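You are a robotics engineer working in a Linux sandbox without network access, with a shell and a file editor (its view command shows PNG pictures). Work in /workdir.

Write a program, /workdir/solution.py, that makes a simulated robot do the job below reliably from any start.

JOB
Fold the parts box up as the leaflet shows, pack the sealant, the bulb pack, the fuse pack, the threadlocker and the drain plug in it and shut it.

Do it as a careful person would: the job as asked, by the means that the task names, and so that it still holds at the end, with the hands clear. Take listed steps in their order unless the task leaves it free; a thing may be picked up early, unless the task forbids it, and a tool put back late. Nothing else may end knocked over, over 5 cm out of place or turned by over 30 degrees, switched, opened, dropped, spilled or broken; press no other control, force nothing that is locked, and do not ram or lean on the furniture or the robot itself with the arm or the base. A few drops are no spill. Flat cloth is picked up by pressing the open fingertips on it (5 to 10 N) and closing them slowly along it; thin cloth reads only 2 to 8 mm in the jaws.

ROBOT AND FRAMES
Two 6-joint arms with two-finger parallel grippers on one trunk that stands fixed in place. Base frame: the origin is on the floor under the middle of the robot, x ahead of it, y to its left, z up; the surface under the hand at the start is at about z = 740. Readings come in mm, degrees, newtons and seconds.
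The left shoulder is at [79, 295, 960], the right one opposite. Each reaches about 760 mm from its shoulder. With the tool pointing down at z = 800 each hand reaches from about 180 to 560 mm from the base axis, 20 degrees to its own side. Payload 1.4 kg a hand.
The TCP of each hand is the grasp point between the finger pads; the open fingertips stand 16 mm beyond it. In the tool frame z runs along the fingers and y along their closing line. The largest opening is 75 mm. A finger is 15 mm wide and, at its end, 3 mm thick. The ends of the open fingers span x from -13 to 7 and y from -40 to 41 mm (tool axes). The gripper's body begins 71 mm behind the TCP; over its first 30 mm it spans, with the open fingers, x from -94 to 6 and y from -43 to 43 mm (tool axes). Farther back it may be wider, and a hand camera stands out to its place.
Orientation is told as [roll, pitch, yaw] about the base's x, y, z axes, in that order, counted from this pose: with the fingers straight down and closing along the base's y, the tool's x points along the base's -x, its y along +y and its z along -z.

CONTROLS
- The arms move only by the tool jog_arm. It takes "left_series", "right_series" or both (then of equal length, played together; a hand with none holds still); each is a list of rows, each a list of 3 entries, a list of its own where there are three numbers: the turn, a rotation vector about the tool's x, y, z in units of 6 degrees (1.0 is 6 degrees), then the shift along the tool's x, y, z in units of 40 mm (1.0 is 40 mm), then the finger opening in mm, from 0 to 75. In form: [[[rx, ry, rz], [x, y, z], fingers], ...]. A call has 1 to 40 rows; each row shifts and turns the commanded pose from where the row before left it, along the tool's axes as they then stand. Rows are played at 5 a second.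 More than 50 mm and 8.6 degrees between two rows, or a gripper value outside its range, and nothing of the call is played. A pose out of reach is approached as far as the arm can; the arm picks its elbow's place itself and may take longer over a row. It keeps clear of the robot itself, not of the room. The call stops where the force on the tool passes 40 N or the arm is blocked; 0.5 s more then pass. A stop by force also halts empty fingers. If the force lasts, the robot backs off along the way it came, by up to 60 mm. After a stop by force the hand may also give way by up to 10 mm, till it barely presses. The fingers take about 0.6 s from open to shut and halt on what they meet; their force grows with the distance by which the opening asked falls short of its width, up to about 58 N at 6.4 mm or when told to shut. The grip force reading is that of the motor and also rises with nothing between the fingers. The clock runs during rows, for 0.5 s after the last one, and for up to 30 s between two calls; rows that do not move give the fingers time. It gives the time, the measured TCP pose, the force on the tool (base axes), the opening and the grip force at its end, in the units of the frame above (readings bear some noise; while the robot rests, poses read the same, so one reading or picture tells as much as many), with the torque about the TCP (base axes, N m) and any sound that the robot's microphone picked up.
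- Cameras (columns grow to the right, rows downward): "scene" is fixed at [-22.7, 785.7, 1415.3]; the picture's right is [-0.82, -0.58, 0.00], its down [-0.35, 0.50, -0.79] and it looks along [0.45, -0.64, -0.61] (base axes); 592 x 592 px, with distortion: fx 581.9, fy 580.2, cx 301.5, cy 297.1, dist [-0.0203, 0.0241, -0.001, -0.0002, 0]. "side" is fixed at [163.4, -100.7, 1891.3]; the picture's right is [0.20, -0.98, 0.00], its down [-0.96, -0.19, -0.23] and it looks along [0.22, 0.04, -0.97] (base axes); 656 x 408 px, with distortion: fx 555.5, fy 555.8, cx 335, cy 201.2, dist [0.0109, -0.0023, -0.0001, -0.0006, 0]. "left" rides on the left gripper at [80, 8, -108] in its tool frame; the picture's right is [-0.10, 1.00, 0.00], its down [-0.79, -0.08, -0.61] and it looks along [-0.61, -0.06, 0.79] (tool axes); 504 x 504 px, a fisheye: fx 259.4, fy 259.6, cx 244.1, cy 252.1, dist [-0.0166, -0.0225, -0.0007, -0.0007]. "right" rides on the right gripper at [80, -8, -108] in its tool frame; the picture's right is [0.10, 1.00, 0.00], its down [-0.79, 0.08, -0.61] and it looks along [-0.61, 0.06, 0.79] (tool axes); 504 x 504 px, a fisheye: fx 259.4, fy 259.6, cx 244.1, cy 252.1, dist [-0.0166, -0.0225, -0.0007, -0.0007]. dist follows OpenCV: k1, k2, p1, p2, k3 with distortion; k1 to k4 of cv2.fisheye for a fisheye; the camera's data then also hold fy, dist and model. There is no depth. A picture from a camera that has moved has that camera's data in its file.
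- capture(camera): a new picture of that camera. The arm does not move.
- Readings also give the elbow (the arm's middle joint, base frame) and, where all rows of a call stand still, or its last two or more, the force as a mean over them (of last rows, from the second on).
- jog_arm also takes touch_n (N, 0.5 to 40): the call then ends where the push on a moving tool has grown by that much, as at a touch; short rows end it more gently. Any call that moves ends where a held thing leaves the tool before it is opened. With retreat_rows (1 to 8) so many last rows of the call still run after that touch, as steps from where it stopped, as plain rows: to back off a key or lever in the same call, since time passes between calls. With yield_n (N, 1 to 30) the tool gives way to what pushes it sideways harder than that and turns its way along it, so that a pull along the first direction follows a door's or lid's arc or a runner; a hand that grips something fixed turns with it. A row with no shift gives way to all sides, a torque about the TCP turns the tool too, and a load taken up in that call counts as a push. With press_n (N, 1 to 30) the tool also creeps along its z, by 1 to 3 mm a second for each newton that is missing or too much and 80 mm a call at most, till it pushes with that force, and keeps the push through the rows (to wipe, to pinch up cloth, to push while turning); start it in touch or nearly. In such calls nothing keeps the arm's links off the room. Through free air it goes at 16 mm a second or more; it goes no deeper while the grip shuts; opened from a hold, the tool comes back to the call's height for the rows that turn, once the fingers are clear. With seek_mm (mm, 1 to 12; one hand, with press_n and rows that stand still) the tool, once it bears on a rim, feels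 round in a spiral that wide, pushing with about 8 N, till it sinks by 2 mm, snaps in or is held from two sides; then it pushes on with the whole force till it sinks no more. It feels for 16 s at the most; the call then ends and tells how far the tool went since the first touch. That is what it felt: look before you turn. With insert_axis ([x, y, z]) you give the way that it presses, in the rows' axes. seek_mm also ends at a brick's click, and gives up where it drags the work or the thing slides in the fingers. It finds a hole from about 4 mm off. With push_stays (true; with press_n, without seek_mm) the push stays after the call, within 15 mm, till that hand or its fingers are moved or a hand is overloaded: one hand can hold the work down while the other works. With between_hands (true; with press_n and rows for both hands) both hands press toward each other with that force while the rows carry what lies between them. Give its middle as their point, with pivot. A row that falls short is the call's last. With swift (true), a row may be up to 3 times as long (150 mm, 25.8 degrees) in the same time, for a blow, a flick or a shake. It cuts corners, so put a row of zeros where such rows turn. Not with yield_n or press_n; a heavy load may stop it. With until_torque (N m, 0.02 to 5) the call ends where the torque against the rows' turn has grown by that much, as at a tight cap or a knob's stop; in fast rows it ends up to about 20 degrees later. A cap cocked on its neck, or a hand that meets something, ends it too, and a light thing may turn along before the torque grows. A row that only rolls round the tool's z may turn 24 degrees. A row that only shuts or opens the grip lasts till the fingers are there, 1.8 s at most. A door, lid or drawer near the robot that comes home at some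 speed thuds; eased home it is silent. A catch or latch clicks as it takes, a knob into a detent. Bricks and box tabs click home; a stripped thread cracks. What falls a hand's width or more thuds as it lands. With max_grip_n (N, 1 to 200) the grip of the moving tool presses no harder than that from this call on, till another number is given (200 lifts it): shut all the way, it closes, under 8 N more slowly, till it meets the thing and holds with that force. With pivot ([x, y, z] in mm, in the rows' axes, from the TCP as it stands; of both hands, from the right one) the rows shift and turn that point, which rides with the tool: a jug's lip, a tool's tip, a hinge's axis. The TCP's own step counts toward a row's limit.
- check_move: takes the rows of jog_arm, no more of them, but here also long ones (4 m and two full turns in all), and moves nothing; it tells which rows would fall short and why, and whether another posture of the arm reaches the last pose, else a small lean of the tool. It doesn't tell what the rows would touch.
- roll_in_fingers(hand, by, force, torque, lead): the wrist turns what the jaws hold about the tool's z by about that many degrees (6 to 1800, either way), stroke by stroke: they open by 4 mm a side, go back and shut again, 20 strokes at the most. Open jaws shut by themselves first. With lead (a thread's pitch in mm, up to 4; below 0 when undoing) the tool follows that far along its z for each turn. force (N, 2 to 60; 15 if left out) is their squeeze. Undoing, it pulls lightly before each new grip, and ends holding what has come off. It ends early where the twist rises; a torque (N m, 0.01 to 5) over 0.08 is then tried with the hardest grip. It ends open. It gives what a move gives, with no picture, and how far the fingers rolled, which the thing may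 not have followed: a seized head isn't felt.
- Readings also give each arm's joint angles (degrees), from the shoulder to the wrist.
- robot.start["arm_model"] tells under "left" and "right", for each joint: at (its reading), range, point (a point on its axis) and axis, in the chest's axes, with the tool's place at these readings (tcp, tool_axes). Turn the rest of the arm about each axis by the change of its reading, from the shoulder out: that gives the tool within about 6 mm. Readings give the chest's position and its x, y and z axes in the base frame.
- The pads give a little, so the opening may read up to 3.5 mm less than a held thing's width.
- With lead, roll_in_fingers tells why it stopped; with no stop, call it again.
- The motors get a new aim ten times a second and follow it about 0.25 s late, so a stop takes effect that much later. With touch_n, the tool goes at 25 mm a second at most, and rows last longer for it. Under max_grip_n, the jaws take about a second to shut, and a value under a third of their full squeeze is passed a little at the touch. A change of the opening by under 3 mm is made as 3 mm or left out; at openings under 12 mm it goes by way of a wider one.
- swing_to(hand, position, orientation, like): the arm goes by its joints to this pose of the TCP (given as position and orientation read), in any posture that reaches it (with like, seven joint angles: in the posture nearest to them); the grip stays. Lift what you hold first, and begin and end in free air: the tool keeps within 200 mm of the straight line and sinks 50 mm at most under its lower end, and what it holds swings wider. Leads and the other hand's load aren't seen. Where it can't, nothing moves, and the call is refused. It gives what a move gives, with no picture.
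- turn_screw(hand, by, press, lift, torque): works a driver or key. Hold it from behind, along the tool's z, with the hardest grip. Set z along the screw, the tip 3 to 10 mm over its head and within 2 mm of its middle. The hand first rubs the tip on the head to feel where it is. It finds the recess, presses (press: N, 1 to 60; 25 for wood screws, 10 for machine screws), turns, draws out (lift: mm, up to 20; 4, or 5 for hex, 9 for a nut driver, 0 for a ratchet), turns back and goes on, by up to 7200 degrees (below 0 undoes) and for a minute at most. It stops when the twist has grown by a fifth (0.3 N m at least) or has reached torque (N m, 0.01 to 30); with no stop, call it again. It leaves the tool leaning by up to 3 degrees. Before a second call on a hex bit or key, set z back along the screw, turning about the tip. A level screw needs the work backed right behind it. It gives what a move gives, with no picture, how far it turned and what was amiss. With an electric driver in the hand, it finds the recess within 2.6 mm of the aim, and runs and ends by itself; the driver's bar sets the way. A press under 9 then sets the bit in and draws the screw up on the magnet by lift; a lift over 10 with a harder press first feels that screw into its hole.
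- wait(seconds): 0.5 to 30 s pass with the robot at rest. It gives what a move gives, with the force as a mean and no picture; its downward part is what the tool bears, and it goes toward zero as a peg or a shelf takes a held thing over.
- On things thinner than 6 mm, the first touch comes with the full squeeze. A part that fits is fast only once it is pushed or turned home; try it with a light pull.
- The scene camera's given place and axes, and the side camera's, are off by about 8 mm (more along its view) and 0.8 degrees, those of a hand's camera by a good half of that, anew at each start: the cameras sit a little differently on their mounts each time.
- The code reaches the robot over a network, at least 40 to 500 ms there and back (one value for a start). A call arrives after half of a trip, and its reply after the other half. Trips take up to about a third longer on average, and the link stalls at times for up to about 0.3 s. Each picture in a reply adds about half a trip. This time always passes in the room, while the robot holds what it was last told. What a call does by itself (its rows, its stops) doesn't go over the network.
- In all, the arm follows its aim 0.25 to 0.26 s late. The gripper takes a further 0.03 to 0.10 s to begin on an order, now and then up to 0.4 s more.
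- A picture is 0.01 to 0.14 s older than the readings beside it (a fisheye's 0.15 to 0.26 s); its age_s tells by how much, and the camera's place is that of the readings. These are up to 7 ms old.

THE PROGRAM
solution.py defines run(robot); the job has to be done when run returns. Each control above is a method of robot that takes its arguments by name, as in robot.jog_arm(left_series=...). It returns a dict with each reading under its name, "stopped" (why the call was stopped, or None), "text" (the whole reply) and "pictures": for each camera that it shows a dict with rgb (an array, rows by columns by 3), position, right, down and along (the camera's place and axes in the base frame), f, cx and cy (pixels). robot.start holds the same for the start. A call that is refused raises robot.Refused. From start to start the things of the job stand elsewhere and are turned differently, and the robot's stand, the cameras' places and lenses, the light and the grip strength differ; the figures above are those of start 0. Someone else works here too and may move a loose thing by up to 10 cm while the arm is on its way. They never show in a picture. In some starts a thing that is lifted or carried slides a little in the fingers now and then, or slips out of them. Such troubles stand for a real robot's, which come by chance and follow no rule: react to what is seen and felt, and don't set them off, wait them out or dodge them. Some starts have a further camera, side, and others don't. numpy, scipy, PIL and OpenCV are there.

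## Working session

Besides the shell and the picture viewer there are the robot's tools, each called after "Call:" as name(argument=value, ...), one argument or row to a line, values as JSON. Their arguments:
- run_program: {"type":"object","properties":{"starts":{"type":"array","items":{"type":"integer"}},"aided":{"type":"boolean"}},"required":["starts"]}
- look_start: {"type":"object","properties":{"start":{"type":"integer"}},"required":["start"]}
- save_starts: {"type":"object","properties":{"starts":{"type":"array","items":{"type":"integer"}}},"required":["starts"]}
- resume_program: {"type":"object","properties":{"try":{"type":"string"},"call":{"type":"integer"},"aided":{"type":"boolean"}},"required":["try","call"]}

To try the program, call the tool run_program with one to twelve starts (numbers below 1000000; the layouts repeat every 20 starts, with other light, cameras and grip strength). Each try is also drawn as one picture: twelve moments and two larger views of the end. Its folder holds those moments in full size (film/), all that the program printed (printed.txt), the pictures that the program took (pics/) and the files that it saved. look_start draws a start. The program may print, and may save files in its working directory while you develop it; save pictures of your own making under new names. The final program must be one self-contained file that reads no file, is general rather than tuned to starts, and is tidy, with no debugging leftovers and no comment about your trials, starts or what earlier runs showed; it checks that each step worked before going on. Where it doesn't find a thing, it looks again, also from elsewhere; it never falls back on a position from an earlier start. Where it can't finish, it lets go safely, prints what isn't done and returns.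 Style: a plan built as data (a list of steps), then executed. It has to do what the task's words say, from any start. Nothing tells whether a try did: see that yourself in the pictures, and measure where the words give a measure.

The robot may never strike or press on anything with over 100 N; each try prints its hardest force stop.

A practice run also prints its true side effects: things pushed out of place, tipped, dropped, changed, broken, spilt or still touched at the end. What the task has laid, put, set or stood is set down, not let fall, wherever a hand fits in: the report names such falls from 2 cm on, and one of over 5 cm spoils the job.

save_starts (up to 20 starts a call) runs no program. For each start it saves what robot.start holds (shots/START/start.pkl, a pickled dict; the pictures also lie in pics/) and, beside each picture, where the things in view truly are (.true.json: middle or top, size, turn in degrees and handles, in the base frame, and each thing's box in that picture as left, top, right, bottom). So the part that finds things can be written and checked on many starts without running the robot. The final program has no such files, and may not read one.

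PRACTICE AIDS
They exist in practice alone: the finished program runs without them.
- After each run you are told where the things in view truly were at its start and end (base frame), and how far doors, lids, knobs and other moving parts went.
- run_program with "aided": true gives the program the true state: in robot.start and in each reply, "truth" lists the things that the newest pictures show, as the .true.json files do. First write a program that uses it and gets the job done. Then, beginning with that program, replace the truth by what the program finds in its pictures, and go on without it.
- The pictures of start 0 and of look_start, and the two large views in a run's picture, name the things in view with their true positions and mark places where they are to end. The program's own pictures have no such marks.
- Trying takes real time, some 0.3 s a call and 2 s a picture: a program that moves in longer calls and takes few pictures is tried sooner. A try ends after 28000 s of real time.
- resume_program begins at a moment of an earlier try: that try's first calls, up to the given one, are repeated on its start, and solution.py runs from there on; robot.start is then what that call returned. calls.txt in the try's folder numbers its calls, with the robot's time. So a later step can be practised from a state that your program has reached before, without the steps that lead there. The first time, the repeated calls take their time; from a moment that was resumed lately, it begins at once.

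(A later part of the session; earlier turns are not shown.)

```bash
cd /workdir; cat solution.py; cat dev/dry.py dev/feas.py dev/f1.py dev/tr.py dev/show.py dev/kin.py dev/mk.py; cat runs/024_start0/printed.txt | tail -40; tail -30 runs/024_start0/calls.txt
```

```text
import sys; sys.path.insert(0,'/workdir/dev')
from proto import *
def run(robot,pose=None):
    tap,b,f=begin(robot,pose);R,L=f.front,f.back
    def crack(arm,name,*a,**k):
        for n in range(3):
            f.break_crease(arm,name,*a,**k);f.see(arm.name,**{short(name):21})
            if f.box.angles[name]>5: return
    try:
        park(f,L);shift_item(b,R,(421,-202),12,(340,-450))
        f.drag([(368,-60,0)]);f.see('side');park(f,L)
        crack(R,'wall top',-20,0,0,reach=57.8,angle=54)
        crack(R,'far side',-60,90,0)
        crack(R,'near side',-60,90,0,angle=42)
        park(f,R)
        crack(L,'far wing',10,-90,0)
        crack(L,'near wing',10,-90,0,angle=42)
        crack(L,'flap',0,0,0)
        f.hold(L,0,60)
        f.fold_over(R,'far side',-55,90,38,0,160);f.see('f',FS=85)
        f.fold_over(R,'near side',-55,90,38,0,160);f.see('f',NS=85)
    except Trouble as e: print('TROUBLE',e)
    finally: tap.save()
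import sys,runpy
from proto import *
ns=runpy.run_path('/workdir/solution.py')
for a in sys.argv[1:] or ['']:
    r=Fake(0);print('--',a)
    try: ns['run'](r,*([frame(None,(*map(float,a.split(',')),740))] if a else []))
    except Trouble as e:
        import traceback;print('TROUBLE',e,[(f.name,f.lineno) for f in traceback.extract_tb(e.__traceback__)][1:4])
    print('time',r.t)
from proto import *
import itertools
class Rec:
    """records waypoints instead of moving"""
    def __init__(s,x,y,yaw=0,**ang):
        r=Fake(0);s.hands=Hands(r);s.arms=s.hands.arms;s.box=Box(frame(rz(yaw),(x,y,740)))
        s.box.angles.update({n:ang[short(n)] for n in HINGED if short(n) in ang});s.w={}
        for a in s.arms.values(): a.aim=hand_pose((330,400*a.side,1000))
        s.f=Folder(s)
    def travel(s,arm,w): arm.aim=w.pose;s.move(arm,w)
    def move(s,arm,*ways,**k):
        o=s.hands.other(arm);ob=arm_balls(o.side,joints_for(o.side,o.aim)[0],o.opening)
        for w in ways:
            g=arm.opening if w.opening is None else w.opening
            if g==0 and 'max_grip_n' in k or g==0 and arm.opening>40: g=arm.opening
            arm.opening=g
            for T in between(arm.aim,w.pose,steps_between(arm.aim,w.pose,30,15),w.at):
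                q,m=joints_for(arm.side,T);b=arm_balls(arm.side,q,g);body=b[FINGER_BALL_COUNT:]
                for key,v in (('J',m),('arm',gap_to_balls(b,ob)),('pl',gap_to_block(b,*CHEST_PLATE)),('tb',(body[:,2]-body[:,3]).min()-740),('bx',s.box.gap(body[:20]) if k.get('bx',1) else 99)):
                    if v<s.w.get(key,99): s.w[key]=v
                    if key=='J' and v==s.w['J']: s.q=q
            arm.aim=w.pose
            q=joints_for(arm.side,w.pose)[0];q=q+np.degrees(jacobian(arm.side,q,w.at).T@np.asarray(w.force,float)/JOINT_STIFFNESS);b=arm_balls(arm.side,q,g)
            for key,v in (('cpl',gap_to_block(b,*CHEST_PLATE)),('carm',gap_to_balls(b,ob)),('cJ',joints_for(arm.side,forward(arm.side,q))[1])):
                if v<s.w.get(key,60): s.w[key]=v
    def score(s): return min(s.w['J']*2-8,s.w.get('arm',99)-20,s.w.get('pl',99)-16,s.w['tb']-12,s.w.get('bx',99)-6,s.w.get('cpl',99)-16,s.w.get('carm',99)-20,s.w.get('cJ',99)*3)
    def __str__(s): return ' '.join(f'{k}{v:.0f}' for k,v in s.w.items())+(f' q{s.q.round().astype(int).tolist()}' if s.w['J']<6 else '')
def search(title,fn,grid,places,top=2,**ang):
    print('==',title)
    for pl in places:
        res=[]
        for a in itertools.product(*grid):
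            r=Rec(*pl,**ang);fn(r.f,*a);res.append((r.score(),a,r))
        res.sort(key=lambda t:-t[0]);print(pl,' | '.join(f'{s:.0f} {a} {r}' for s,a,r in res[:top]))
from feas import *
PL=[(x,y) for y in (-50,-10) for x in (360,390)]
H=lambda f,h:f.front if h=='R' else f.back
search('far pinch',lambda f,h,al,yw:f.break_crease(H(f,h),'far side',al*(1 if h=='L' else -1),yw,0),['RL',(60,30),(90,-90)],PL,3)
search('near pinch',lambda f,h,al,yw:f.break_crease(H(f,h),'near side',al*(1 if h=='L' else -1),yw,0,42),['RL',(60,30),(90,-90)],PL,3)
search('iw pinch',lambda f,al,p:f.break_crease(f.front,'wall top',al,0,p,54,57.8),[(-20,0,20),(0,)],PL,1)
search('farw pinch',lambda f,al,p,yw:f.break_crease(f.back,'far wing',al,yw,p),[(10,),(0,),(-90,90)],PL)
search('nearw pinch',lambda f,al,p,yw:f.break_crease(f.back,'near wing',al,yw,p,42),[(10,),(0,),(-90,90)],PL)
from lib import *
import glob
run=sorted(glob.glob('/workdir/runs/'+(sys.argv[1] if sys.argv[1]!='-' else '')+'*'))[-1]
log=pickle.load(open(run+'/log.pkl','rb'));lo,hi=int(sys.argv[2]),int(sys.argv[3])
for i,(n,k,r) in enumerate(log):
    if lo<=i<=hi and n=='jog_arm':
        for h in SIDE:
            if h+'_series' in k:
                T=forward(SIDE[h],joints_for(SIDE[h],read_pose(r,h))[0]+CAL0[h][0])
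                print(i,h[0],len(k[h+'_series']),'tip',apply(T,fingertip())-[0,0,740],'F',r[h+'_contact_force'],'w',r[h+'_grip_width'],r[h+'_finger_force'],r['stopped'] or '',r.get('sound',''))
import sys,pickle,cv2,numpy as np,glob
run=sorted(glob.glob('/workdir/runs/'+(sys.argv[1] if sys.argv[1]!='-' else '')+'*'))[-1]
log=pickle.load(open(run+'/log.pkl','rb'));cams=sys.argv[2].split(',')
lo=int(sys.argv[3]) if len(sys.argv)>3 else 0;hi=int(sys.argv[4]) if len(sys.argv)>4 else 9999
W=int(sys.argv[5]) if len(sys.argv)>5 else 380
ims=[]
for i,(k,a,r) in enumerate(log):
    if k=='capture' and a['camera'] in cams and lo<=i<=hi:
        a=a['camera'];m=r['pictures'][a]['rgb'][:,:,::-1]
        if a=='scene' and 'start0' in run: m=m[170:450,220:500]
        if a=='side' and 'start0' in run: m=m[70:340,160:430]
        if a in('left','right'): m=m[::-1,::-1]
        m=cv2.resize(m,(W,W),interpolation=cv2.INTER_CUBIC).copy();cv2.putText(m,f'{i} {a}',(5,18),0,.6,(0,0,255),2);ims.append(m)
n=max(1,min(len(ims),1560//W))
while len(ims)%n: ims.append(ims[0]*0)
cv2.imwrite('/workdir/v/m.png',np.vstack([np.hstack(ims[i:i+n]) for i in range(0,len(ims),n)]))
import numpy as np, cv2
from scipy.spatial.transform import Rotation as Rot
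R0=np.diag([-1.,1,-1])
SIDE={'left':1,'right':-1}
LIM=np.array([[-148,173],[-88,118],[2,175],[-88,88],[2,178],[-118,118.]])
L1,L2,ELB,L3,L4,OFF=264.,252.24,13.76,74.0,166.3,44.0
def rx(a): a=np.radians(a);c,s=np.cos(a),np.sin(a);return np.array([[1,0,0],[0,c,-s],[0,s,c]])
def ry(a): a=np.radians(a);c,s=np.cos(a),np.sin(a);return np.array([[c,0,s],[0,1,0],[-s,0,c]])
def rz(a): a=np.radians(a);c,s=np.cos(a),np.sin(a);return np.array([[c,-s,0],[s,c,0],[0,0,1]])
def rmat(o): return rz(o[2])@ry(o[1])@rx(o[0])@R0
def rpy(R): return Rot.from_matrix(R@R0).as_euler('xyz',degrees=True)
def T_(R=np.eye(3),p=(0,0,0)):
    T=np.eye(4);T[:3,:3]=R;T[:3,3]=p;return T
def inv(T): return T_(T[:3,:3].T,-T[:3,:3].T@T[:3,3])
def app(T,P): return np.asarray(P,float)@T[:3,:3].T+T[:3,3]
def fk(h,q,all=False):
    s=SIDE[h]
    A=rz(-s*q[0]); p0=np.array([60,300.*s,960])+A@[20,0,0]
    p1=p0+A@ry(q[1])@[0,0,L1]
    p2=p1+A@ry(q[1]+q[2]-ELB)@[0,0,L2]
    B=A@ry(q[1]+q[2]+q[3])
    p3=p2+B@[0,0,L3]
    R=B@rx(-s*(q[4]-90))@rz(-s*q[5])
    T=T_(R,p3+R@[OFF,0,L4])
    return (T,[p0,p1,p2,p3],B) if all else T
def ik(h,T):
    s=SIDE[h];R=T[:3,:3]
    w=T[:3,3]-R@[OFF,0,L4]-[60,300.*s,960]
    psi=np.degrees(np.arctan2(w[1],w[0]))
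    Rl=rz(-psi)@R; z=Rl[:,2]
    lat=np.degrees(np.arcsin(np.clip(z[1],-1,1)))
    pit=np.degrees(np.arctan2(z[0],z[2]))%360
    M=(ry(pit)@rx(-lat)).T@Rl
    roll=np.degrees(np.arctan2(M[1,0],M[0,0]))
    r=np.hypot(w[0],w[1])-20-L3*np.sin(np.radians(pit)); u=w[2]-L3*np.cos(np.radians(pit))
    c=(r*r+u*u-L1*L1-L2*L2)/(2*L1*L2)
    over=max(0,np.hypot(r,u)-L1-L2)
    e=np.arccos(np.clip(c,-1,1))
    q2=np.degrees(np.arctan2(r,u)-np.arctan2(L2*np.sin(e),L1+L2*np.cos(e)))
    q3=np.degrees(e)+ELB
    q=np.array([-s*psi,q2,q3,pit-q2-q3,90+s*lat,-s*roll])
    m=min((q-LIM[:,0]).min(),(LIM[:,1]-q).min(),(q3-ELB-15)-over)
    return q,m
def qread(r,h):
    q=r[h+'_joint angles'];return np.array(q[:2]+q[3:],float)
def tread(r,h): return T_(rmat(r[h+'_orientation']),r[h+'_position'])
def camT(c): return T_(np.array([c['right'],c['down'],c['along']],float).T,c['position'])
def project(c,P):
    x,y,z=P[...,0],P[...,1],P[...,2];d=c['dist']
    if c['model']=='fisheye':
        r=np.hypot(x,y)+1e-9;t=np.arctan2(r,z);t2=t*t
        k=t*(1+t2*(d[0]+t2*(d[1]+t2*(d[2]+t2*d[3]))))/r
        u,v=x*k,y*k
    else:
        x,y=x/z,y/z;r2=x*x+y*y;k=1+r2*(d[0]+r2*(d[1]+r2*d[4]))
        u=x*k+2*d[2]*x*y+d[3]*(r2+2*x*x);v=y*k+d[2]*(r2+2*y*y)+2*d[3]*x*y
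    return np.stack([c['f']*u+c['cx'],c['fy']*v+c['cy']],-1)
def rays(c,uv):
    uv=np.asarray(uv,float);u=(uv[...,0]-c['cx'])/c['f'];v=(uv[...,1]-c['cy'])/c['fy'];d=c['dist']
    if c['model']=='fisheye':
        r=np.hypot(u,v)+1e-9;t=r.copy()
        for _ in range(12):
            t2=t*t;t=np.minimum(r/(1+t2*(d[0]+t2*(d[1]+t2*(d[2]+t2*d[3])))),1.6)
        return np.stack([u/r*np.sin(t),v/r*np.sin(t),np.cos(t)],-1)
    x,y=u,v
    for _ in range(6):
        r2=x*x+y*y;k=1+r2*(d[0]+r2*(d[1]+r2*d[4]))
        x,y=(u-2*d[2]*x*y-d[3]*(r2+2*x*x))/k,(v-d[2]*(r2+2*y*y)-2*d[3]*x*y)/k
    P=np.stack([x,y,np.ones_like(x)],-1);return P/np.linalg.norm(P,axis=-1,keepdims=True)
import glob
def source(): return ''.join(open(f).read() for f in sorted(glob.glob('/workdir/src/p*.py')))
#13 {} [373. -32.] 0
[(array([ -12. , -191.9,    0.4]), array([4.8, 5.3, 7.6])), (array([ -6.2, 264.9,   1. ]), array([-3.3,  2.9,  7.2]))]
#15 {} [370. -46.] 1
[(array([ -20.1, -200.8,   -1.6]), array([1.7, 5.9, 5.8])), (array([ -4. , 260.8,   1. ]), array([0. , 5.1, 9. ]))]
#17 {} [371. -57.] 1
[(array([ -26.2, -201.5,   -1.6]), array([1.9, 5.5, 5.9])), (array([ -2.5, 253.3,   1.3]), array([-2.8,  4.3,  8.6]))]
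#19 {} [371. -57.] 1
#27 {} [371. -38.] 0
#34 {'WT': 7} [372. -36.] 0
#41 {'FS': 14, 'WT': 7} [373. -36.] 1
#48 {'NS': 18, 'WT': 7} [378. -36.] 1
#56 {'FWi': 12, 'FS': 14} [378. -36.] 1
#63 {'NWi': 18, 'FWi': 12, 'NS': 18, 'WT': 7} [382. -37.] 0
#70 {'flap': 18, 'FWi': 12, 'NWi': 18, 'WT': 7} [382. -38.] 0
  peek [ 45.2 -48.9  22.1] [ 1.7 -0.5  7.1] 57.0 #77 {'FFE': -4, 'FS': 136, 'FBE': -3, 'WT': 7} [382. -38.] 0
#79 {'FFE': -1, 'FS': 74, 'FBE': -1, 'NS': 18, 'WT': 7} [381. -38.] 0
  peek [-47.6 -49.4  22.5] [-3.8 -2.1  8.3] 57.0 #83 {'NFE': -9, 'NS': 138, 'NBE': -9, 'WT': 7, 'FBE': -1, 'FS': 74} [381. -38.] 0
#85 {'NS': 74, 'FBE': -1, 'FS': 74, 'WT': 7} [381. -38.] 0
56 135.7 s capture
57 137.9 s jog_arm
58 139.1 s jog_arm
59 141.0 s jog_arm
60 142.8 s jog_arm
61 144.9 s jog_arm
62 148.7 s jog_arm
63 148.9 s capture
64 153.9 s jog_arm
65 155.0 s jog_arm
66 156.8 s jog_arm
67 158.5 s jog_arm
68 161.0 s jog_arm
69 163.8 s jog_arm
70 164.1 s capture
71 169.2 s jog_arm
72 170.8 s jog_arm
73 172.7 s jog_arm
74 177.4 s jog_arm
75 178.7 s jog_arm
76 184.1 s jog_arm
77 184.3 s capture
78 187.1 s jog_arm
79 187.4 s capture
80 191.9 s jog_arm
81 193.5 s jog_arm
82 198.9 s jog_arm
83 199.1 s capture
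84 201.9 s jog_arm
85 202.2 s capture
```

View /workdir/start0/pics/000_scene.png

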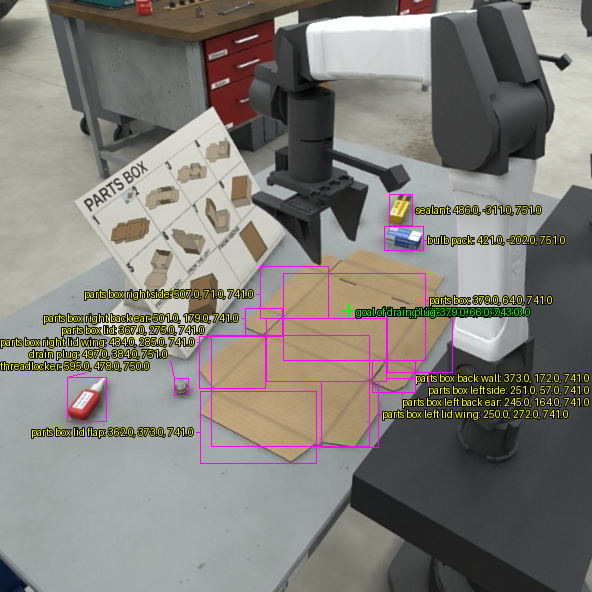

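```bash
cd /workdir; python3 - <<'E'
import re
p=open('src/p4_motion.py').read()
p=p.replace('''Way = namedtuple("Way", "pose opening force at", defaults=(None, (0, 0, 0), fingertip()))
Way.__doc__ = "A waypoint: the true pose, the opening, and the force to put on the work at the tool's point `at`."
''','''# A waypoint: the true pose, the opening, the force to put on the work at the tool's point `at`,
# and a set-off of the joints on top of that.
Way = namedtuple("Way", "pose opening force at trim", defaults=(None, (0, 0, 0), fingertip(), 0))
''')
p=p.replace("new_lean = np.degrees(torque / JOINT_STIFFNESS)","new_lean = np.degrees(torque / JOINT_STIFFNESS) + way.trim")
p+='''

    def settle(self, arm, way, within=1.5, times=4):
        """Works off what the arm still falls short of its last waypoint; gives the miss that is left."""
        for _ in range(times):
            if arm.miss(way) < within:
                break
            way = way._replace(trim=way.trim + arm.joints(way.pose) - arm.read - arm.offsets)
            self.move({arm: [way]}, still=1)
        return arm.miss(way)
'''
p=p.replace('''    def joints(self, pose):''','''    def miss(self, way):
        return norm(apply(self.pose, way.at) - apply(way.pose, way.at))

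    def joints(self, pose):''')
open('src/p4_motion.py','w').write(p)
p=open('src/p6_fold.py').read()
p=p.replace("lean, 4 + (angle - 90) / 30, angle))","lean, 4 + (angle - 90) / 14, angle))")
p=p.replace('''        self.bench.move(arm, *ways, step=8, still=2)
        self.peek(arm, name)''','''        self.bench.move(arm, *ways, step=8, still=1)
        self.peek(arm, name)
        self.bench.hands.settle(arm, ways[-1])
        self.peek(arm, name)''')
p=p.replace('''    def peek(self, arm, *names):''','''    def fold_ear(self, arm, s, gap, pitch=35):
        """Sweeps an ear round with the inner finger, then squeezes it toward its side, down to `gap`."""
        e, yaw = (-1 if arm is self.front else 1), self.yaw_of(arm)
        inner = -s * np.sign(rz(yaw)[0, 1])

        def tip(inward, out, z=28, opening=56, push=(0, 0)):
            at = fingertip(inner, opening)
            pose = hand_pose((s * (101.5 - inward), e * (78.2 + out), z), yaw, pitch, at=at)
            return self.way(pose, opening, (-s * push[0], e * push[1], 0), at)

        self.bench.travel(arm, tip(-24, 34, 90))
        self.bench.move(arm, tip(-24, 34), step=15)
        sweep = []
        for angle in np.arange(0, 136, 15):
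            c, n = cos_sin(angle)
            sweep.append(tip(38 * n - 8 * max(c, 0), 36 * c, push=vec(c, -n) * angle / 90))
        self.bench.move(arm, *sweep, step=10)
        self.peek(arm)
        self.bench.move(arm, tip(gap - 1.4, -36, opening=gap), still=2, step=6)
        self.peek(arm)
        self.bench.move(arm, tip(30, -24, opening=48), tip(38, 0), tip(38, 12), tip(38, 12, 85), step=14)

    def on_inner_wall(self, wall, curl, along):
        """A point on the inner wall's outer face, `along` from its crease."""
        angles = dict.fromkeys(HINGED, 0) | {"front wall": wall, "wall top": curl / 2, "inner wall": curl / 2}
        return apply(panel_frames(angles)["inner wall"], (0, -141.3 - along, 0))

    def raise_front(self):
        """Scoops under the inner wall's edge and curls the front up."""
        arm = self.front

        def tip(point, roll, opening=50, force=(0, 0, 0)):
            at = fingertip(-1, opening)
            return self.way(hand_pose(point, 0, 0, roll, at), opening, force, at)

        angles = self.box.angles
        edge = self.on_inner_wall(angles["front wall"], angles["wall top"] + angles["inner wall"], 50.9)
        self.bench.travel(arm, tip((0, -206, 40), 45))
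        self.bench.move(arm, tip((0, -206, 10), 45), step=15)
        self.bench.move(arm, tip((0, -206, 2), 45), tip((0, -206, 2), 45, force=(0, 0, -3)), step=4)
        under = tip((0, edge[1] + edge[2] + 6, 2), 45, force=(0, 2, -2))
        self.bench.move(arm, under, step=5)
        self.peek(arm)
        shapes = [(10, 20, 32, 45), (25, 25, 28, 45), (45, 32, 24, 42), (65, 40, 22, 38), (85, 52, 22, 34), (90, 72, 28, 30), (90, 95, 36, 25)]
        ways = [tip(self.on_inner_wall(wall, curl, along), roll, force=rx(-wall - curl) @ Z * min(4, wall / 15))
                for wall, curl, along, roll in shapes]
        self.bench.move(arm, *ways[:3], step=8)
        self.peek(arm)
        self.bench.move(arm, *ways[3:], step=8, still=1)
        self.peek(arm)
        self.bench.move(arm, tip((0, -60, 80), 25), tip((0, -110, 95), 25), tip((0, -150, 110), 25), step=14)

    def roll_front(self, grip=25):
        """One finger holds the front wall upright while the other turns the inner wall down, till its tabs take."""
        arm = self.front

        def prongs(point, roll, opening=None, force=(0, 0, 0), command=None):
            opening = opening or (point[1] + 83) / cos_sin(roll)[0]
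            at = fingertip(1, opening)
            return self.way(hand_pose(point, 0, 0, roll, at), opening if command is None else command, force, at)

        self.bench.travel(arm, prongs((0, -150, 110), 32, 48))
        self.bench.move(arm, prongs((0, -145, 62), 32, 48), step=15)
        ways = [prongs((0, -120, 62), 32, 48), prongs((0, -95, 68), 32, 48, (0, 2, 0)), prongs((0, -70, 70), 32, 48, (0, 4, -1)),
                prongs((0, -55, 66), 32, 48, (0, 4, -3))]
        for curl, roll in ((90, 32), (105, 29), (120, 25), (135, 20), (150, 14), (165, 7)):
            ways.append(prongs(self.on_inner_wall(90, curl, 35), roll, force=(0, 3, -4 * cos_sin(curl - 90)[0])))
        self.bench.move(arm, *ways[:5], step=8, still=1)
        self.peek(arm)
        self.bench.move(arm, *ways[5:8], step=5, still=1)
        self.peek(arm)
        self.bench.move(arm, *ways[8:], step=5, still=1)
        self.peek(arm)
        self.bench.move(arm, prongs((0, -73, 21), 0, 10, (0, 3, 0), 0), still=6, max_grip_n=grip)
        self.peek(arm)
        self.bench.move(arm, prongs((0, -63, 21), 0, 30), prongs((0, -63, 100), 0, 30), step=15, max_grip_n=200)

    def peek(self, arm, *names):''')
open('src/p6_fold.py','w').write(p)
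p=open('dev/proto.py').read()
p=p.replace("    if f.fake: checked(b)\n","""    if f.fake: checked(b)
    tap.extra=lambda:dict(arms={h:{k:getattr(a,k) for k in('sent','aim','lean','heading','opening')} for h,a in b.arms.items()},pose=b.box.pose.copy(),angles=dict(b.box.angles))
""")
p+='''
def resume(robot,run,call):
    """call must be the last jog of a move"""
    import glob
    log=pickle.load(open(glob.glob(f'/workdir/runs/{run}*')[0]+'/log.pkl','rb'));x=log[call][1]['extra']
    if isinstance(robot,Fake): robot.start=log[call][2];robot.T={h:x['arms'][h]['sent'] for h in SIDE}
    tap,b,f=begin(robot)
    tap.log=log[:call+1]
    for h,a in b.arms.items(): a.__dict__.update(x['arms'][h])
    for k in range(call,len(log)):
        if k>call and log[k][0]!='capture': x=log[k][1]['extra'];break
    b.box.pose=x['pose'];b.box.angles=x['angles']
    return tap,b,f
'''
open('dev/proto.py','w').write(p)
E
cat > solution.py <<'E'
import sys; sys.path.insert(0,'/workdir/dev')
from proto import *
def run(robot,pose=None):
    tap,b,f=begin(robot,pose);R,L=f.front,f.back
    def crack(arm,name,*a,**k):
        for n in range(3):
            f.break_crease(arm,name,*a,**k);f.see(arm.name,**{short(name):21})
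            if f.box.angles[name]>5: return
    try:
        park(f,L);shift_item(b,R,(421,-202),12,(340,-450))
        f.drag([(368,-60,0)]);f.see('side');park(f,L)
        crack(R,'wall top',-20,0,15,reach=57.8,angle=54)
        crack(R,'far side',-60,90,0)
        crack(R,'near side',-60,90,0,angle=42)
        park(f,R)
        crack(L,'far wing',10,-90,0)
        crack(L,'near wing',10,-90,0,angle=42)
        crack(L,'flap',0,0,0)
        f.hold(L,0,60)
        f.fold_over(R,'far side',-55,90,38,0,160);f.see('f',FS=85)
        f.fold_over(R,'near side',-55,90,38,0,160);f.see('f',NS=85)
        f.fold_ear(R,1,24);f.see('f',FFE=80)
        f.fold_ear(R,-1,24);f.see('f',NFE=80)
    except Trouble as e: print('TROUBLE',e)
    finally: tap.save()
E
cd dev; sed 's/    except Trouble as e: print/        f.raise_front();f.box.angles.update({"front wall":46,"wall top":22,"inner wall":22});f.roll_front()\n&/' ../solution.py > /tmp/s2.py; sed -i "s#runpy.run_path('/workdir/solution.py')#runpy.run_path(os.environ.get('S','/workdir/solution.py'))#" dry.py; S=/tmp/s2.py python3 dry.py 380,-40
```

```text
-- 380,-40
  tight right fold_ear 584 {'plate': (10, '')}
  tight right roll_front 640 {'box': (-1, '')}
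  tight right roll_front 642 {'box': (-11, '')}
  tight right roll_front 644 {'box': (-15, '')}
  tight right roll_front 646 {'box': (-4, '')}
  tight right roll_front 648 {'box': (-4, '')}
time 239.4
```

```bash
cd /workdir/dev; cat > f1.py <<'E'
from feas import *
PL=[(x,y) for y in (-50,-20) for x in (365,385)]
H=lambda f,h:f.front if h=='R' else f.back
for h in 'RL':
  for s in (1,-1): search(f'ear {h} {s}',lambda f,p:f.fold_ear(H(f,h),s,24,p),[(20,28,35,42)],PL,2,FS=88,NS=88)
E
python3 f1.py
```

```text
== ear R 1
(365, -50) 36 (20,) J27 cJ27 bx42 tb97 | 32 (28,) J30 cJ30 bx38 tb87
(385, -50) 36 (20,) J22 cJ22 bx42 tb97 | 32 (28,) J25 cJ25 bx38 tb87
(365, -20) 36 (20,) J27 cJ27 bx42 tb97 | 32 (28,) J31 cJ31 bx38 tb87
(385, -20) 34 (20,) J21 cJ21 bx42 tb97 | 32 (28,) J26 cJ26 bx38 tb87
== ear R -1
(365, -50) -8 (28,) J15 pl8 cpl8 cJ15 bx38 tb87 | -9 (20,) J19 pl7 cpl7 cJ19 bx42 tb97
(385, -50) 11 (20,) J23 pl27 cpl27 cJ23 bx42 tb97 | 11 (35,) J16 pl27 cpl27 cJ16 bx35 tb70
(365, -20) -9 (28,) J18 pl7 cpl8 cJ18 bx38 tb87 | -9 (20,) J23 pl7 cpl7 cJ23 bx42 tb97
(385, -20) 11 (20,) J27 pl27 cpl27 cJ27 bx42 tb97 | 11 (28,) J22 pl27 cpl27 cJ22 bx38 tb87
== ear L 1
(365, -50) 32 (28,) J29 cJ29 bx38 tb87 | 30 (20,) J19 cJ19 bx42 tb97
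(385, -50) 29 (35,) J25 cJ25 bx35 tb70 | 25 (28,) J16 cJ16 bx38 tb87
(365, -20) 36 (20,) J25 cJ25 bx42 tb97 | 32 (28,) J31 cJ31 bx38 tb87
(385, -20) 32 (28,) J22 cJ22 bx38 tb87 | 29 (35,) J29 cJ29 bx35 tb70
== ear L -1
(365, -50) -8 (28,) J28 pl8 cpl8 cJ28 bx38 tb87 | -8 (35,) J22 pl8 cpl8 cJ22 bx35 tb70
(385, -50) 12 (42,) J20 pl28 cpl28 cJ20 tb51 bx29 | 11 (20,) J38 pl27 cpl27 cJ38 bx42 tb97
(365, -20) -8 (20,) J30 pl8 cpl8 cJ30 bx42 tb97 | -8 (28,) J23 pl8 cpl8 cJ23 bx38 tb87
(385, -20) 11 (28,) J27 pl27 cpl27 cJ27 bx38 tb87 | 11 (35,) J22 pl27 cpl28 cJ22 bx35 tb70
```

```bash
cd /workdir; python3 - <<'E'
p=open('src/p6_fold.py').read()
p=p.replace('''        def tip(inward, out, z=28, opening=56, push=(0, 0)):
''','''        def tip(inward, out, z=28, opening=None, push=(0, 0)):
            opening = opening or max(14, inward + 20)
''')
p=p.replace("tip(30, -24, opening=48), tip(38, 0)","tip(30, -24), tip(38, 0)")
open('src/p6_fold.py','w').write(p)
E
cd dev; python3 dry.py 370,-40
```

```text
-- 370,-40
time 198.20000000000002
```

Call:
run_program(
  starts=[0],
  aided=true,
)

```text
start 0: the program ran to its end; ended at 212 s after 98 calls; force stops 1, the hardest at 42 N; side effects: kit box is still touched; kit box left front ear is still touched; picture: runs/025_start0/film.png
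truly, at the start (base frame, mm): parts box middle [379.0, 64.0, 741.0], turned 3.0 degrees; sealant middle [486.0, -311.0, 751.0], turned 105.0 degrees; parts box inside top [379.0, 66.0, 743.0], turned 3.0 degrees; bulb pack middle [421.0, -202.0, 751.0], turned 12.0 degrees; fuse pack middle [570.0, -217.0, 749.0], turned -45.0 degrees; threadlocker middle [595.0, 478.0, 750.0], turned -70.0 degrees; drain plug middle [497.0, 384.0, 751.0], turned 11.0 degrees; parts box back wall middle [373.0, 172.0, 741.0], turned to -0.0 degrees (shut 90.0, open 0.0); parts box lid middle [367.0, 275.0, 741.0], turned to 0.0 degrees (shut 90.0, open 0.0); parts box left lid wing middle [250.0, 272.0, 741.0], turned to 0.0 degrees (shut 90.0, open 0.0); parts box left back ear middle [245.0, 164.0, 741.0], turned to 0.0 degrees (shut 90.0, open 0.0); parts box lid flap middle [362.0, 373.0, 741.0], turned to 0.0 degrees (shut 90.0, open 0.0); parts box right lid wing middle [484.0, 285.0, 741.0], turned to 0.0 degrees (shut 90.0, open 0.0); parts box right back ear middle [501.0, 179.0, 741.0], turned to 0.0 degrees (shut 90.0, open 0.0); parts box left side middle [251.0, 57.0, 741.0], turned to 0.0 degrees (shut 90.0, open 0.0); parts box right side middle [507.0, 71.0, 741.0], turned to 0.0 degrees (shut 90.0, open 0.0)
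truly, at the end (base frame, mm): parts box middle [375.0, -62.0, 742.0], turned 0.0 degrees; sealant middle [486.0, -311.0, 751.0], turned 105.0 degrees; parts box inside top [375.0, -60.0, 743.0], turned 0.0 degrees; bulb pack middle [341.0, -450.0, 751.0], turned 12.0 degrees; fuse pack middle [570.0, -217.0, 749.0], turned -45.0 degrees; threadlocker middle [595.0, 478.0, 750.0], turned -70.0 degrees; drain plug middle [497.0, 384.0, 751.0], turned 11.0 degrees; parts box left front ear middle [252.0, -164.0, 765.0], turned to -35.9 degrees (shut 90.0, open 0.0); parts box back wall middle [375.0, 46.0, 742.0], turned to -0.0 degrees (shut 90.0, open 0.0); parts box left side middle [270.0, -62.0, 768.0], turned to 82.1 degrees (shut 90.0, open 0.0); parts box left back ear middle [253.0, 40.0, 765.0], turned to -36.5 degrees (shut 90.0, open 0.0); parts box right back ear middle [503.0, 45.0, 744.0], turned to 0.0 degrees (shut 90.0, open 0.0); parts box right side middle [503.0, -63.0, 744.0], turned to 6.2 degrees (shut 90.0, open 0.0); parts box lid middle [376.0, 149.0, 742.0], turned to 0.0 degrees (shut 90.0, open 0.0); parts box wall top middle [375.0, -200.0, 742.0], turned to 7.1 degrees (shut 90.0, open 0.0); parts box front wall middle [375.0, -170.0, 742.0], turned to 0.0 degrees (shut 90.0, open 0.0)
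truly, parts that move: parts box back wall turns from 90 (shut) to 0 (open) degrees: -0 at the start, -0.1 to -0 on the way, -0 at the end; parts box lid turns from 90 (shut) to 0 (open) degrees: 0 at the start, 0 to 0 on the way, 0 at the end; parts box left lid wing turns from 90 (shut) to 0 (open) degrees: 0 at the start, 0 to 44.8 on the way, 19.6 at the end; parts box left back ear turns from 90 (shut) to 0 (open) degrees: 0 at the start, -72 to 0 on the way, -36.5 at the end; parts box lid flap turns from 90 (shut) to 0 (open) degrees: 0 at the start, 0 to 43.1 on the way, 15 at the end; parts box right lid wing turns from 90 (shut) to 0 (open) degrees: 0 at the start, 0 to 14.7 on the way, 14.7 at the end; parts box right back ear turns from 90 (shut) to 0 (open) degrees: 0 at the start, 0 to 0 on the way, 0 at the end; parts box left side turns from 90 (shut) to 0 (open) degrees: 0 at the start, 0 to 158.8 on the way, 82.1 at the end
#13 {} [373. -33.] 1
[(array([ -14.9, -190.9,    0.6]), array([3.6, 3.4, 7.1])), (array([ -1.3, 265.7,   1.4]), array([-1.2,  3.7,  7. ]))]
#15 {} [370. -49.] 0
[(array([ -21.8, -199.8,   -1.3]), array([2.8, 5.5, 5.9])), (array([ -2.9, 261.6,   1. ]), array([-3.2,  5.3,  8.7]))]
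#17 {} [369. -57.] 0
[(array([ -20.2, -203.3,   -1.7]), array([1.6, 5.3, 6.9])), (array([ -4.9, 259.3,   0.8]), array([-0.4,  4. ,  8.8]))]
#19 {} [369. -58.] 0
#27 {'IW': 11, 'WT': 7} [369. -58.] 0
#34 {'FS': 6, 'WT': 7, 'IW': 11} [370. -58.] 0
#41 {'NS': 16, 'WT': 7, 'IW': 11} [373. -57.] 1
#49 {'FWi': 15, 'IW': 11, 'FS': 6} [372. -57.] 1
#56 {'NWi': 20, 'IW': 11, 'FWi': 15, 'NS': 16, 'WT': 7} [375. -59.] 0
#63 {'flap': 15, 'FWi': 15, 'NWi': 20, 'IW': 11, 'WT': 7} [375. -62.] 0
  peek [-11.1 -65.    7.4] [ 1.3 -1.8 13.6] 56.4 #70 {'WT': 7, 'IW': 11, 'NS': 16} [375. -62.] 0
  peek [ 36.8 -50.7  19.7] [-0.2 -0.3 -1.8] 56.7 #75 {'WT': 7, 'FS': 6, 'IW': 11} [375. -62.] 0
#77 {'FS': 6, 'NS': 16, 'WT': 7} [375. -62.] 0
  peek [-39.  -52.1  26.5] [-5.9 -1.7 14.9] 57.0 #81 {'NFE': -19, 'NS': 144, 'NBE': -19, 'WT': 7, 'IW': 11, 'FS': 6} [375. -62.] 0
  peek [-36.9 -49.3  16.9] [-3.3  1.6  4.9] 57.0 #86 {'NFE': -69, 'NS': 158, 'NBE': -69, 'WT': 7, 'IW': 11, 'FS': 6} [375. -62.] 0
#88 {'NFE': -37, 'NS': 90, 'NBE': -36, 'FS': 6, 'WT': 7} [375. -62.] 0
  peek [105.4 -49.3  32.6] [-5.2 -1.1  1.2] 48.9 #92 {'FS': 6, 'NS': 90, 'NBE': -36, 'WT': 7} [375. -62.] 0
  peek [ 88.8 -43.6  26.1] [ 3.6  0.2 -0.7] 24.8 #94 {'FS': 6, 'NS': 90, 'NBE': -36, 'WT': 7} [375. -62.] 0
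#96 {'NS': 90, 'NBE': -36, 'WT': 7, 'IW': 11, 'FS': 6} [375. -62.] 0
TROUBLE a move was cut short: stopped in row 5 (right hand): the force on the tool passed its limit at 42 N (the readings are from after the stop); the commanded pose is now the measured one
```

```bash
cd /workdir/dev; python3 tr.py - 20 41; python3 tr.py - 78 98; python3 show.py - right 76 97 390
```

```text
20 l 20 tip [330.7 330.1 200.2] F [-2.8, -1.4, -2.5] w 59.9 0.0  
21 r 28 tip [ 351.7 -221.9   33.9] F [-0.5, -1.1, 2.3] w 72.9 0.0  
22 r 2 tip [ 352.5 -221.9    9.5] F [-1.4, -1.0, 2.8] w 72.9 0.0  
23 r 5 tip [ 347.9 -225.7   -2. ] F [-0.5, 1.5, 21.6] w 72.6 0.1  
24 r 5 tip [ 348.8 -221.6   -1.5] F [-3.0, -1.1, 21.6] w 62.6 8.3  
25 r 9 tip [ 350.6 -211.    22.1] F [-0.7, -6.0, 18.2] w 51.8 11.7  
26 r 10 tip [ 354.7 -211.1   76.4] F [2.8, 3.5, -0.4] w 72.6 0.0  
28 r 29 tip [ 497.  -117.5   36.7] F [-0.5, 0.0, 0.0] w 69.7 0.0  
29 r 2 tip [ 496.7 -119.3    9. ] F [-5.6, -2.3, 1.6] w 69.7 0.0  
30 r 6 tip [ 496.3 -118.8   -4. ] F [-5.7, -1.2, 21.7] w 69.1 0.0  
31 r 5 tip [ 492.9 -117.3   -3.4] F [4.0, 1.8, 20.3] w 61.8 10.4  
32 r 7 tip [ 476.9 -120.1   10.3] F [0.7, -0.6, 17.6] w 40.5 0.0  
33 r 9 tip [ 491.2 -119.    67.3] F [-0.2, 0.2, -2.9] w 68.6 0.0  
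35 r 8 tip [ 239.3 -121.7   33.5] F [2.6, 2.1, -1.7] w 68.6 0.0  
36 r 2 tip [ 238.8 -120.6    7.6] F [1.3, -1.0, 2.2] w 68.6 0.0  
37 r 6 tip [ 238.9 -120.5   -1.3] F [-2.3, -1.2, 23.8] w 68.3 0.1  
38 r 5 tip [ 243.6 -120.6   -1.2] F [-6.9, -1.9, 21.1] w 57.2 14.7  
39 r 7 tip [ 259.  -118.6   11. ] F [-3.1, 2.2, 15.4] w 32.7 0.1  
40 r 14 tip [ 245.2 -121.    67.3] F [3.5, 1.9, -1.0] w 68.6 0.0  
78 r 18 tip [ 239.8 -113.5   55.1] F [3.0, 1.0, 0.2] w 56.7 0.0  
79 r 4 tip [ 237.5 -115.7    8. ] F [0.4, -0.3, 2.5] w 56.7 0.1  
80 r 22 tip [ 336.  -114.1   26.5] F [-5.9, -1.7, 14.9] w 57.0 1.2  
82 r 2 tip [ 337.5 -112.6   22.7] F [-5.6, -5.4, 19.1] w 57.0 2.2  
83 r 2 tip [ 336.9 -109.9   15.4] F [-2.9, -3.9, 16.7] w 57.0 1.7  
84 r 2 tip [ 338.1 -111.6   16. ] F [-3.5, 0.0, 7.9] w 57.0 1.2  
85 r 2 tip [ 338.1 -111.3   16.9] F [-3.3, 1.6, 4.9] w 57.0 1.2  
87 r 11 tip [ 286.9 -113.1   83.6] F [0.7, 0.4, -2.7] w 56.7 0.0  
89 r 19 tip [ 507.  -175.    90.6] F [-6.9, 0.8, -0.2] w 14.6 0.0  
90 r 5 tip [ 506.5 -174.8   29.4] F [3.5, 0.4, 0.5] w 14.6 0.2  
91 r 11 tip [ 480.4 -111.3   32.6] F [-5.2, -1.1, 1.2] w 48.9 0.0  
93 r 5 tip [ 463.8 -105.6   26.1] F [3.6, 0.2, -0.7] w 24.8 0.2  
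95 r 9 tip [ 465.7 -152.8   84.1] F [-1.1, 0.9, -2.2] w 58.1 0.1  
97 r 17 tip [ 241.9 -174.3   90.9] F [3.7, -0.8, 0.3] w 13.0 0.0  
98 r 5 tip [ 232.1 -175.4   44.2] F [-1.7, -0.6, 2.3] w 13.0 0.3 stopped in row 5 (right hand): the force on the tool passed its limit at 42 N (the readings are from after the stop); the commanded pose is now the measured one 
```

View /workdir/v/m.png

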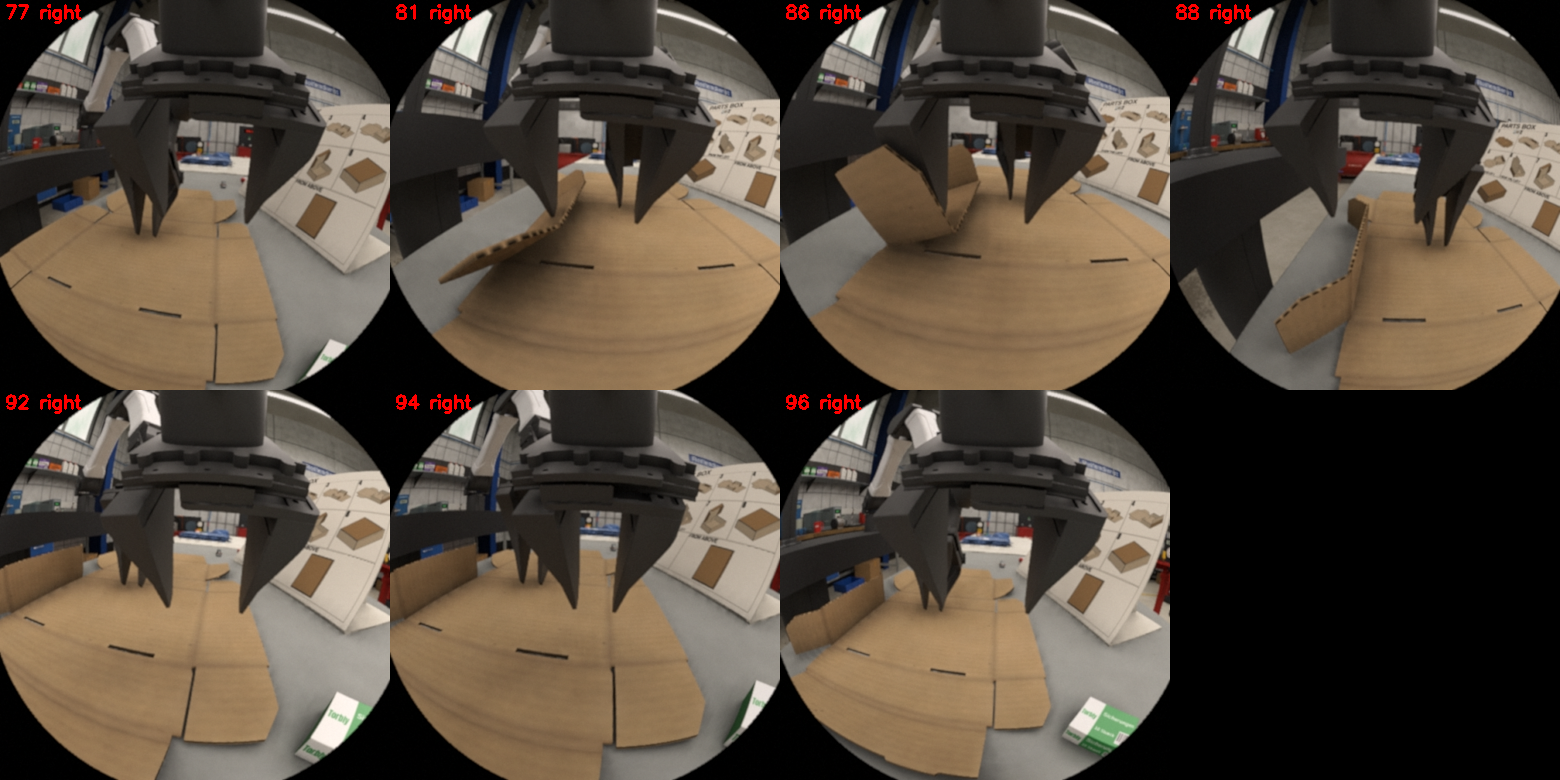

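```bash
cd /workdir; python3 - <<'E'
p=open('src/p6_fold.py').read()
p=p.replace('''        self.peek(arm, name)
        self.bench.hands.settle(arm, ways[-1])
        self.peek(arm, name)''','''        self.peek(arm, name)
        if dwell:
            self.bench.hands.robot.wait(seconds=dwell)
            self.peek(arm, name)''').replace("lean, peak):","lean, peak, dwell=0):")
open('src/p6_fold.py','w').write(p)
p=open('solution.py').read()
p=p.replace("f.break_crease(arm,name,*a,**k);","f.break_crease(arm,name,*a,grip=8,**k);print(name,tap.log[-2][2][arm.name+'_grip_width'],end=' ');").replace("angles[name]>5","angles[name]+(name=='wall top')*f.box.angles['inner wall']>11")
p=p.replace("""        f.fold_over(R,'far side',-55,90,38,0,160);f.see('f',FS=85)
        f.fold_over(R,'near side',-55,90,38,0,160);f.see('f',NS=85)
""","""        f.fold_over(R,'far side',-55,90,38,0,148,20);f.see('f',FS=80)
        f.fold_over(R,'near side',-55,90,38,0,148);f.see('f',NS=80)
        f.fold_over(R,'near side',-55,90,38,0,148);f.see('f',NS=80)
""").replace("    except Trouble","        f.raise_front();f.see('f',FW=46,WT=22,IW=22)\n    except Trouble")
p=p.replace("f.drag([(368,-60,0)]);f.see('side')","f.drag([(372,-60,0)]);f.see('side')")
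open('solution.py','w').write(p)
p=open('dev/proto.py').read()
p=p.replace("            if not s.fake: print([(s.tip(a),a.force) for a in spots])\n","")
open('dev/proto.py','w').write(p)
E
cd dev; python3 dry.py 372,-40
```

```text
-- 372,-40
wall top 0.0 far side 0.0 near side 0.0 far wing 0.0 near wing 0.0 flap 0.0 time 228.09999999999997
```

Call:
run_program(
  starts=[0],
  aided=true,
)

```text
start 0: the program ran to its end; ended at 148 s after 67 calls; force stops 1, the hardest at 40 N; side effects: kit box is still touched; kit box left side is still touched; picture: runs/026_start0/film.png
truly, at the start (base frame, mm): parts box middle [379.0, 64.0, 741.0], turned 3.0 degrees; sealant middle [486.0, -311.0, 751.0], turned 105.0 degrees; parts box inside top [379.0, 66.0, 743.0], turned 3.0 degrees; bulb pack middle [421.0, -202.0, 751.0], turned 12.0 degrees; fuse pack middle [570.0, -217.0, 749.0], turned -45.0 degrees; threadlocker middle [595.0, 478.0, 750.0], turned -70.0 degrees; drain plug middle [497.0, 384.0, 751.0], turned 11.0 degrees; parts box back wall middle [373.0, 172.0, 741.0], turned to -0.0 degrees (shut 90.0, open 0.0); parts box lid middle [367.0, 275.0, 741.0], turned to 0.0 degrees (shut 90.0, open 0.0); parts box left lid wing middle [250.0, 272.0, 741.0], turned to 0.0 degrees (shut 90.0, open 0.0); parts box left back ear middle [245.0, 164.0, 741.0], turned to 0.0 degrees (shut 90.0, open 0.0); parts box lid flap middle [362.0, 373.0, 741.0], turned to 0.0 degrees (shut 90.0, open 0.0); parts box right lid wing middle [484.0, 285.0, 741.0], turned to 0.0 degrees (shut 90.0, open 0.0); parts box right back ear middle [501.0, 179.0, 741.0], turned to 0.0 degrees (shut 90.0, open 0.0); parts box left side middle [251.0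, 57.0, 741.0], turned to 0.0 degrees (shut 90.0, open 0.0); parts box right side middle [507.0, 71.0, 741.0], turned to 0.0 degrees (shut 90.0, open 0.0)
truly, at the end (base frame, mm): parts box middle [383.0, -55.0, 741.0], turned 0.0 degrees; sealant middle [486.0, -311.0, 751.0], turned 105.0 degrees; parts box inside top [383.0, -53.0, 743.0], turned 0.0 degrees; bulb pack middle [340.0, -451.0, 751.0], turned 12.0 degrees; fuse pack middle [570.0, -217.0, 749.0], turned -45.0 degrees; threadlocker middle [595.0, 478.0, 750.0], turned -70.0 degrees; drain plug middle [497.0, 384.0, 751.0], turned 11.0 degrees; parts box left front ear middle [256.0, -163.0, 745.0], turned to 0.0 degrees (shut 90.0, open 0.0); parts box left side middle [255.0, -55.0, 745.0], turned to 8.3 degrees (shut 90.0, open 0.0); parts box front wall middle [384.0, -163.0, 742.0], turned to 0.1 degrees (shut 90.0, open 0.0); parts box wall top middle [384.0, -193.0, 742.0], turned to 7.2 degrees (shut 90.0, open 0.0); parts box inner wall middle [384.0, -222.0, 750.0], turned to 9.6 degrees (shut 90.0, open 0.0); parts box left back ear middle [255.0, 52.0, 746.0], turned to 1.1 degrees (shut 90.0, open 0.0); parts box back wall middle [383.0, 53.0, 742.0], turned to 0.0 degrees (shut 90.0, open 0.0); parts box lid flap middle [383.0, 255.0, 742.0], turned to 0.0 degrees (shut 90.0, open 0.0); parts box right front ear middle [510.0, -162.0, 750.0], turned to 0.1 degrees (shut 90.0, open 0.0)
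truly, parts that move: parts box back wall turns from 90 (shut) to 0 (open) degrees: -0 at the start, -0 to 0.1 on the way, 0 at the end; parts box lid turns from 90 (shut) to 0 (open) degrees: 0 at the start, 0 to 0 on the way, 0 at the end; parts box left lid wing turns from 90 (shut) to 0 (open) degrees: 0 at the start, 0 to 0 on the way, 0 at the end; parts box left back ear turns from 90 (shut) to 0 (open) degrees: 0 at the start, 0 to 1.1 on the way, 1.1 at the end; parts box lid flap turns from 90 (shut) to 0 (open) degrees: 0 at the start, 0 to 0 on the way, 0 at the end; parts box right lid wing turns from 90 (shut) to 0 (open) degrees: 0 at the start, 0 to 0 on the way, 0 at the end; parts box right back ear turns from 90 (shut) to 0 (open) degrees: 0 at the start, 0 to 0.7 on the way, 0.7 at the end; parts box left side turns from 90 (shut) to 0 (open) degrees: 0 at the start, 0 to 8.3 on the way, 8.3 at the end
#13 {} [377. -34.] 1
#15 {} [372. -50.] 0
#17 {} [373. -60.] 0
#19 {} [373. -60.] 0
wall top 23.0 #27 {} [377. -57.] 0
wall top 52.1 #34 {'IW': 10, 'WT': 7} [377. -57.] 0
far side 25.7 #41 {'WT': 7, 'IW': 10} [378. -57.] 0
far side 28.6 #48 {'FS': 9, 'WT': 7, 'IW': 10} [380. -57.] 0
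far side 48.6 #55 {'FS': 20, 'WT': 7, 'IW': 10} [378. -56.] 0
near side 35.1 #62 {'NS': 7, 'WT': 7, 'IW': 10, 'NBE': 1} [380. -56.] 0
TROUBLE a move was cut short: stopped in row 4 (right hand): the force on the tool passed its limit at 40 N (the readings are from after the stop); the commanded pose is now the measured one
```

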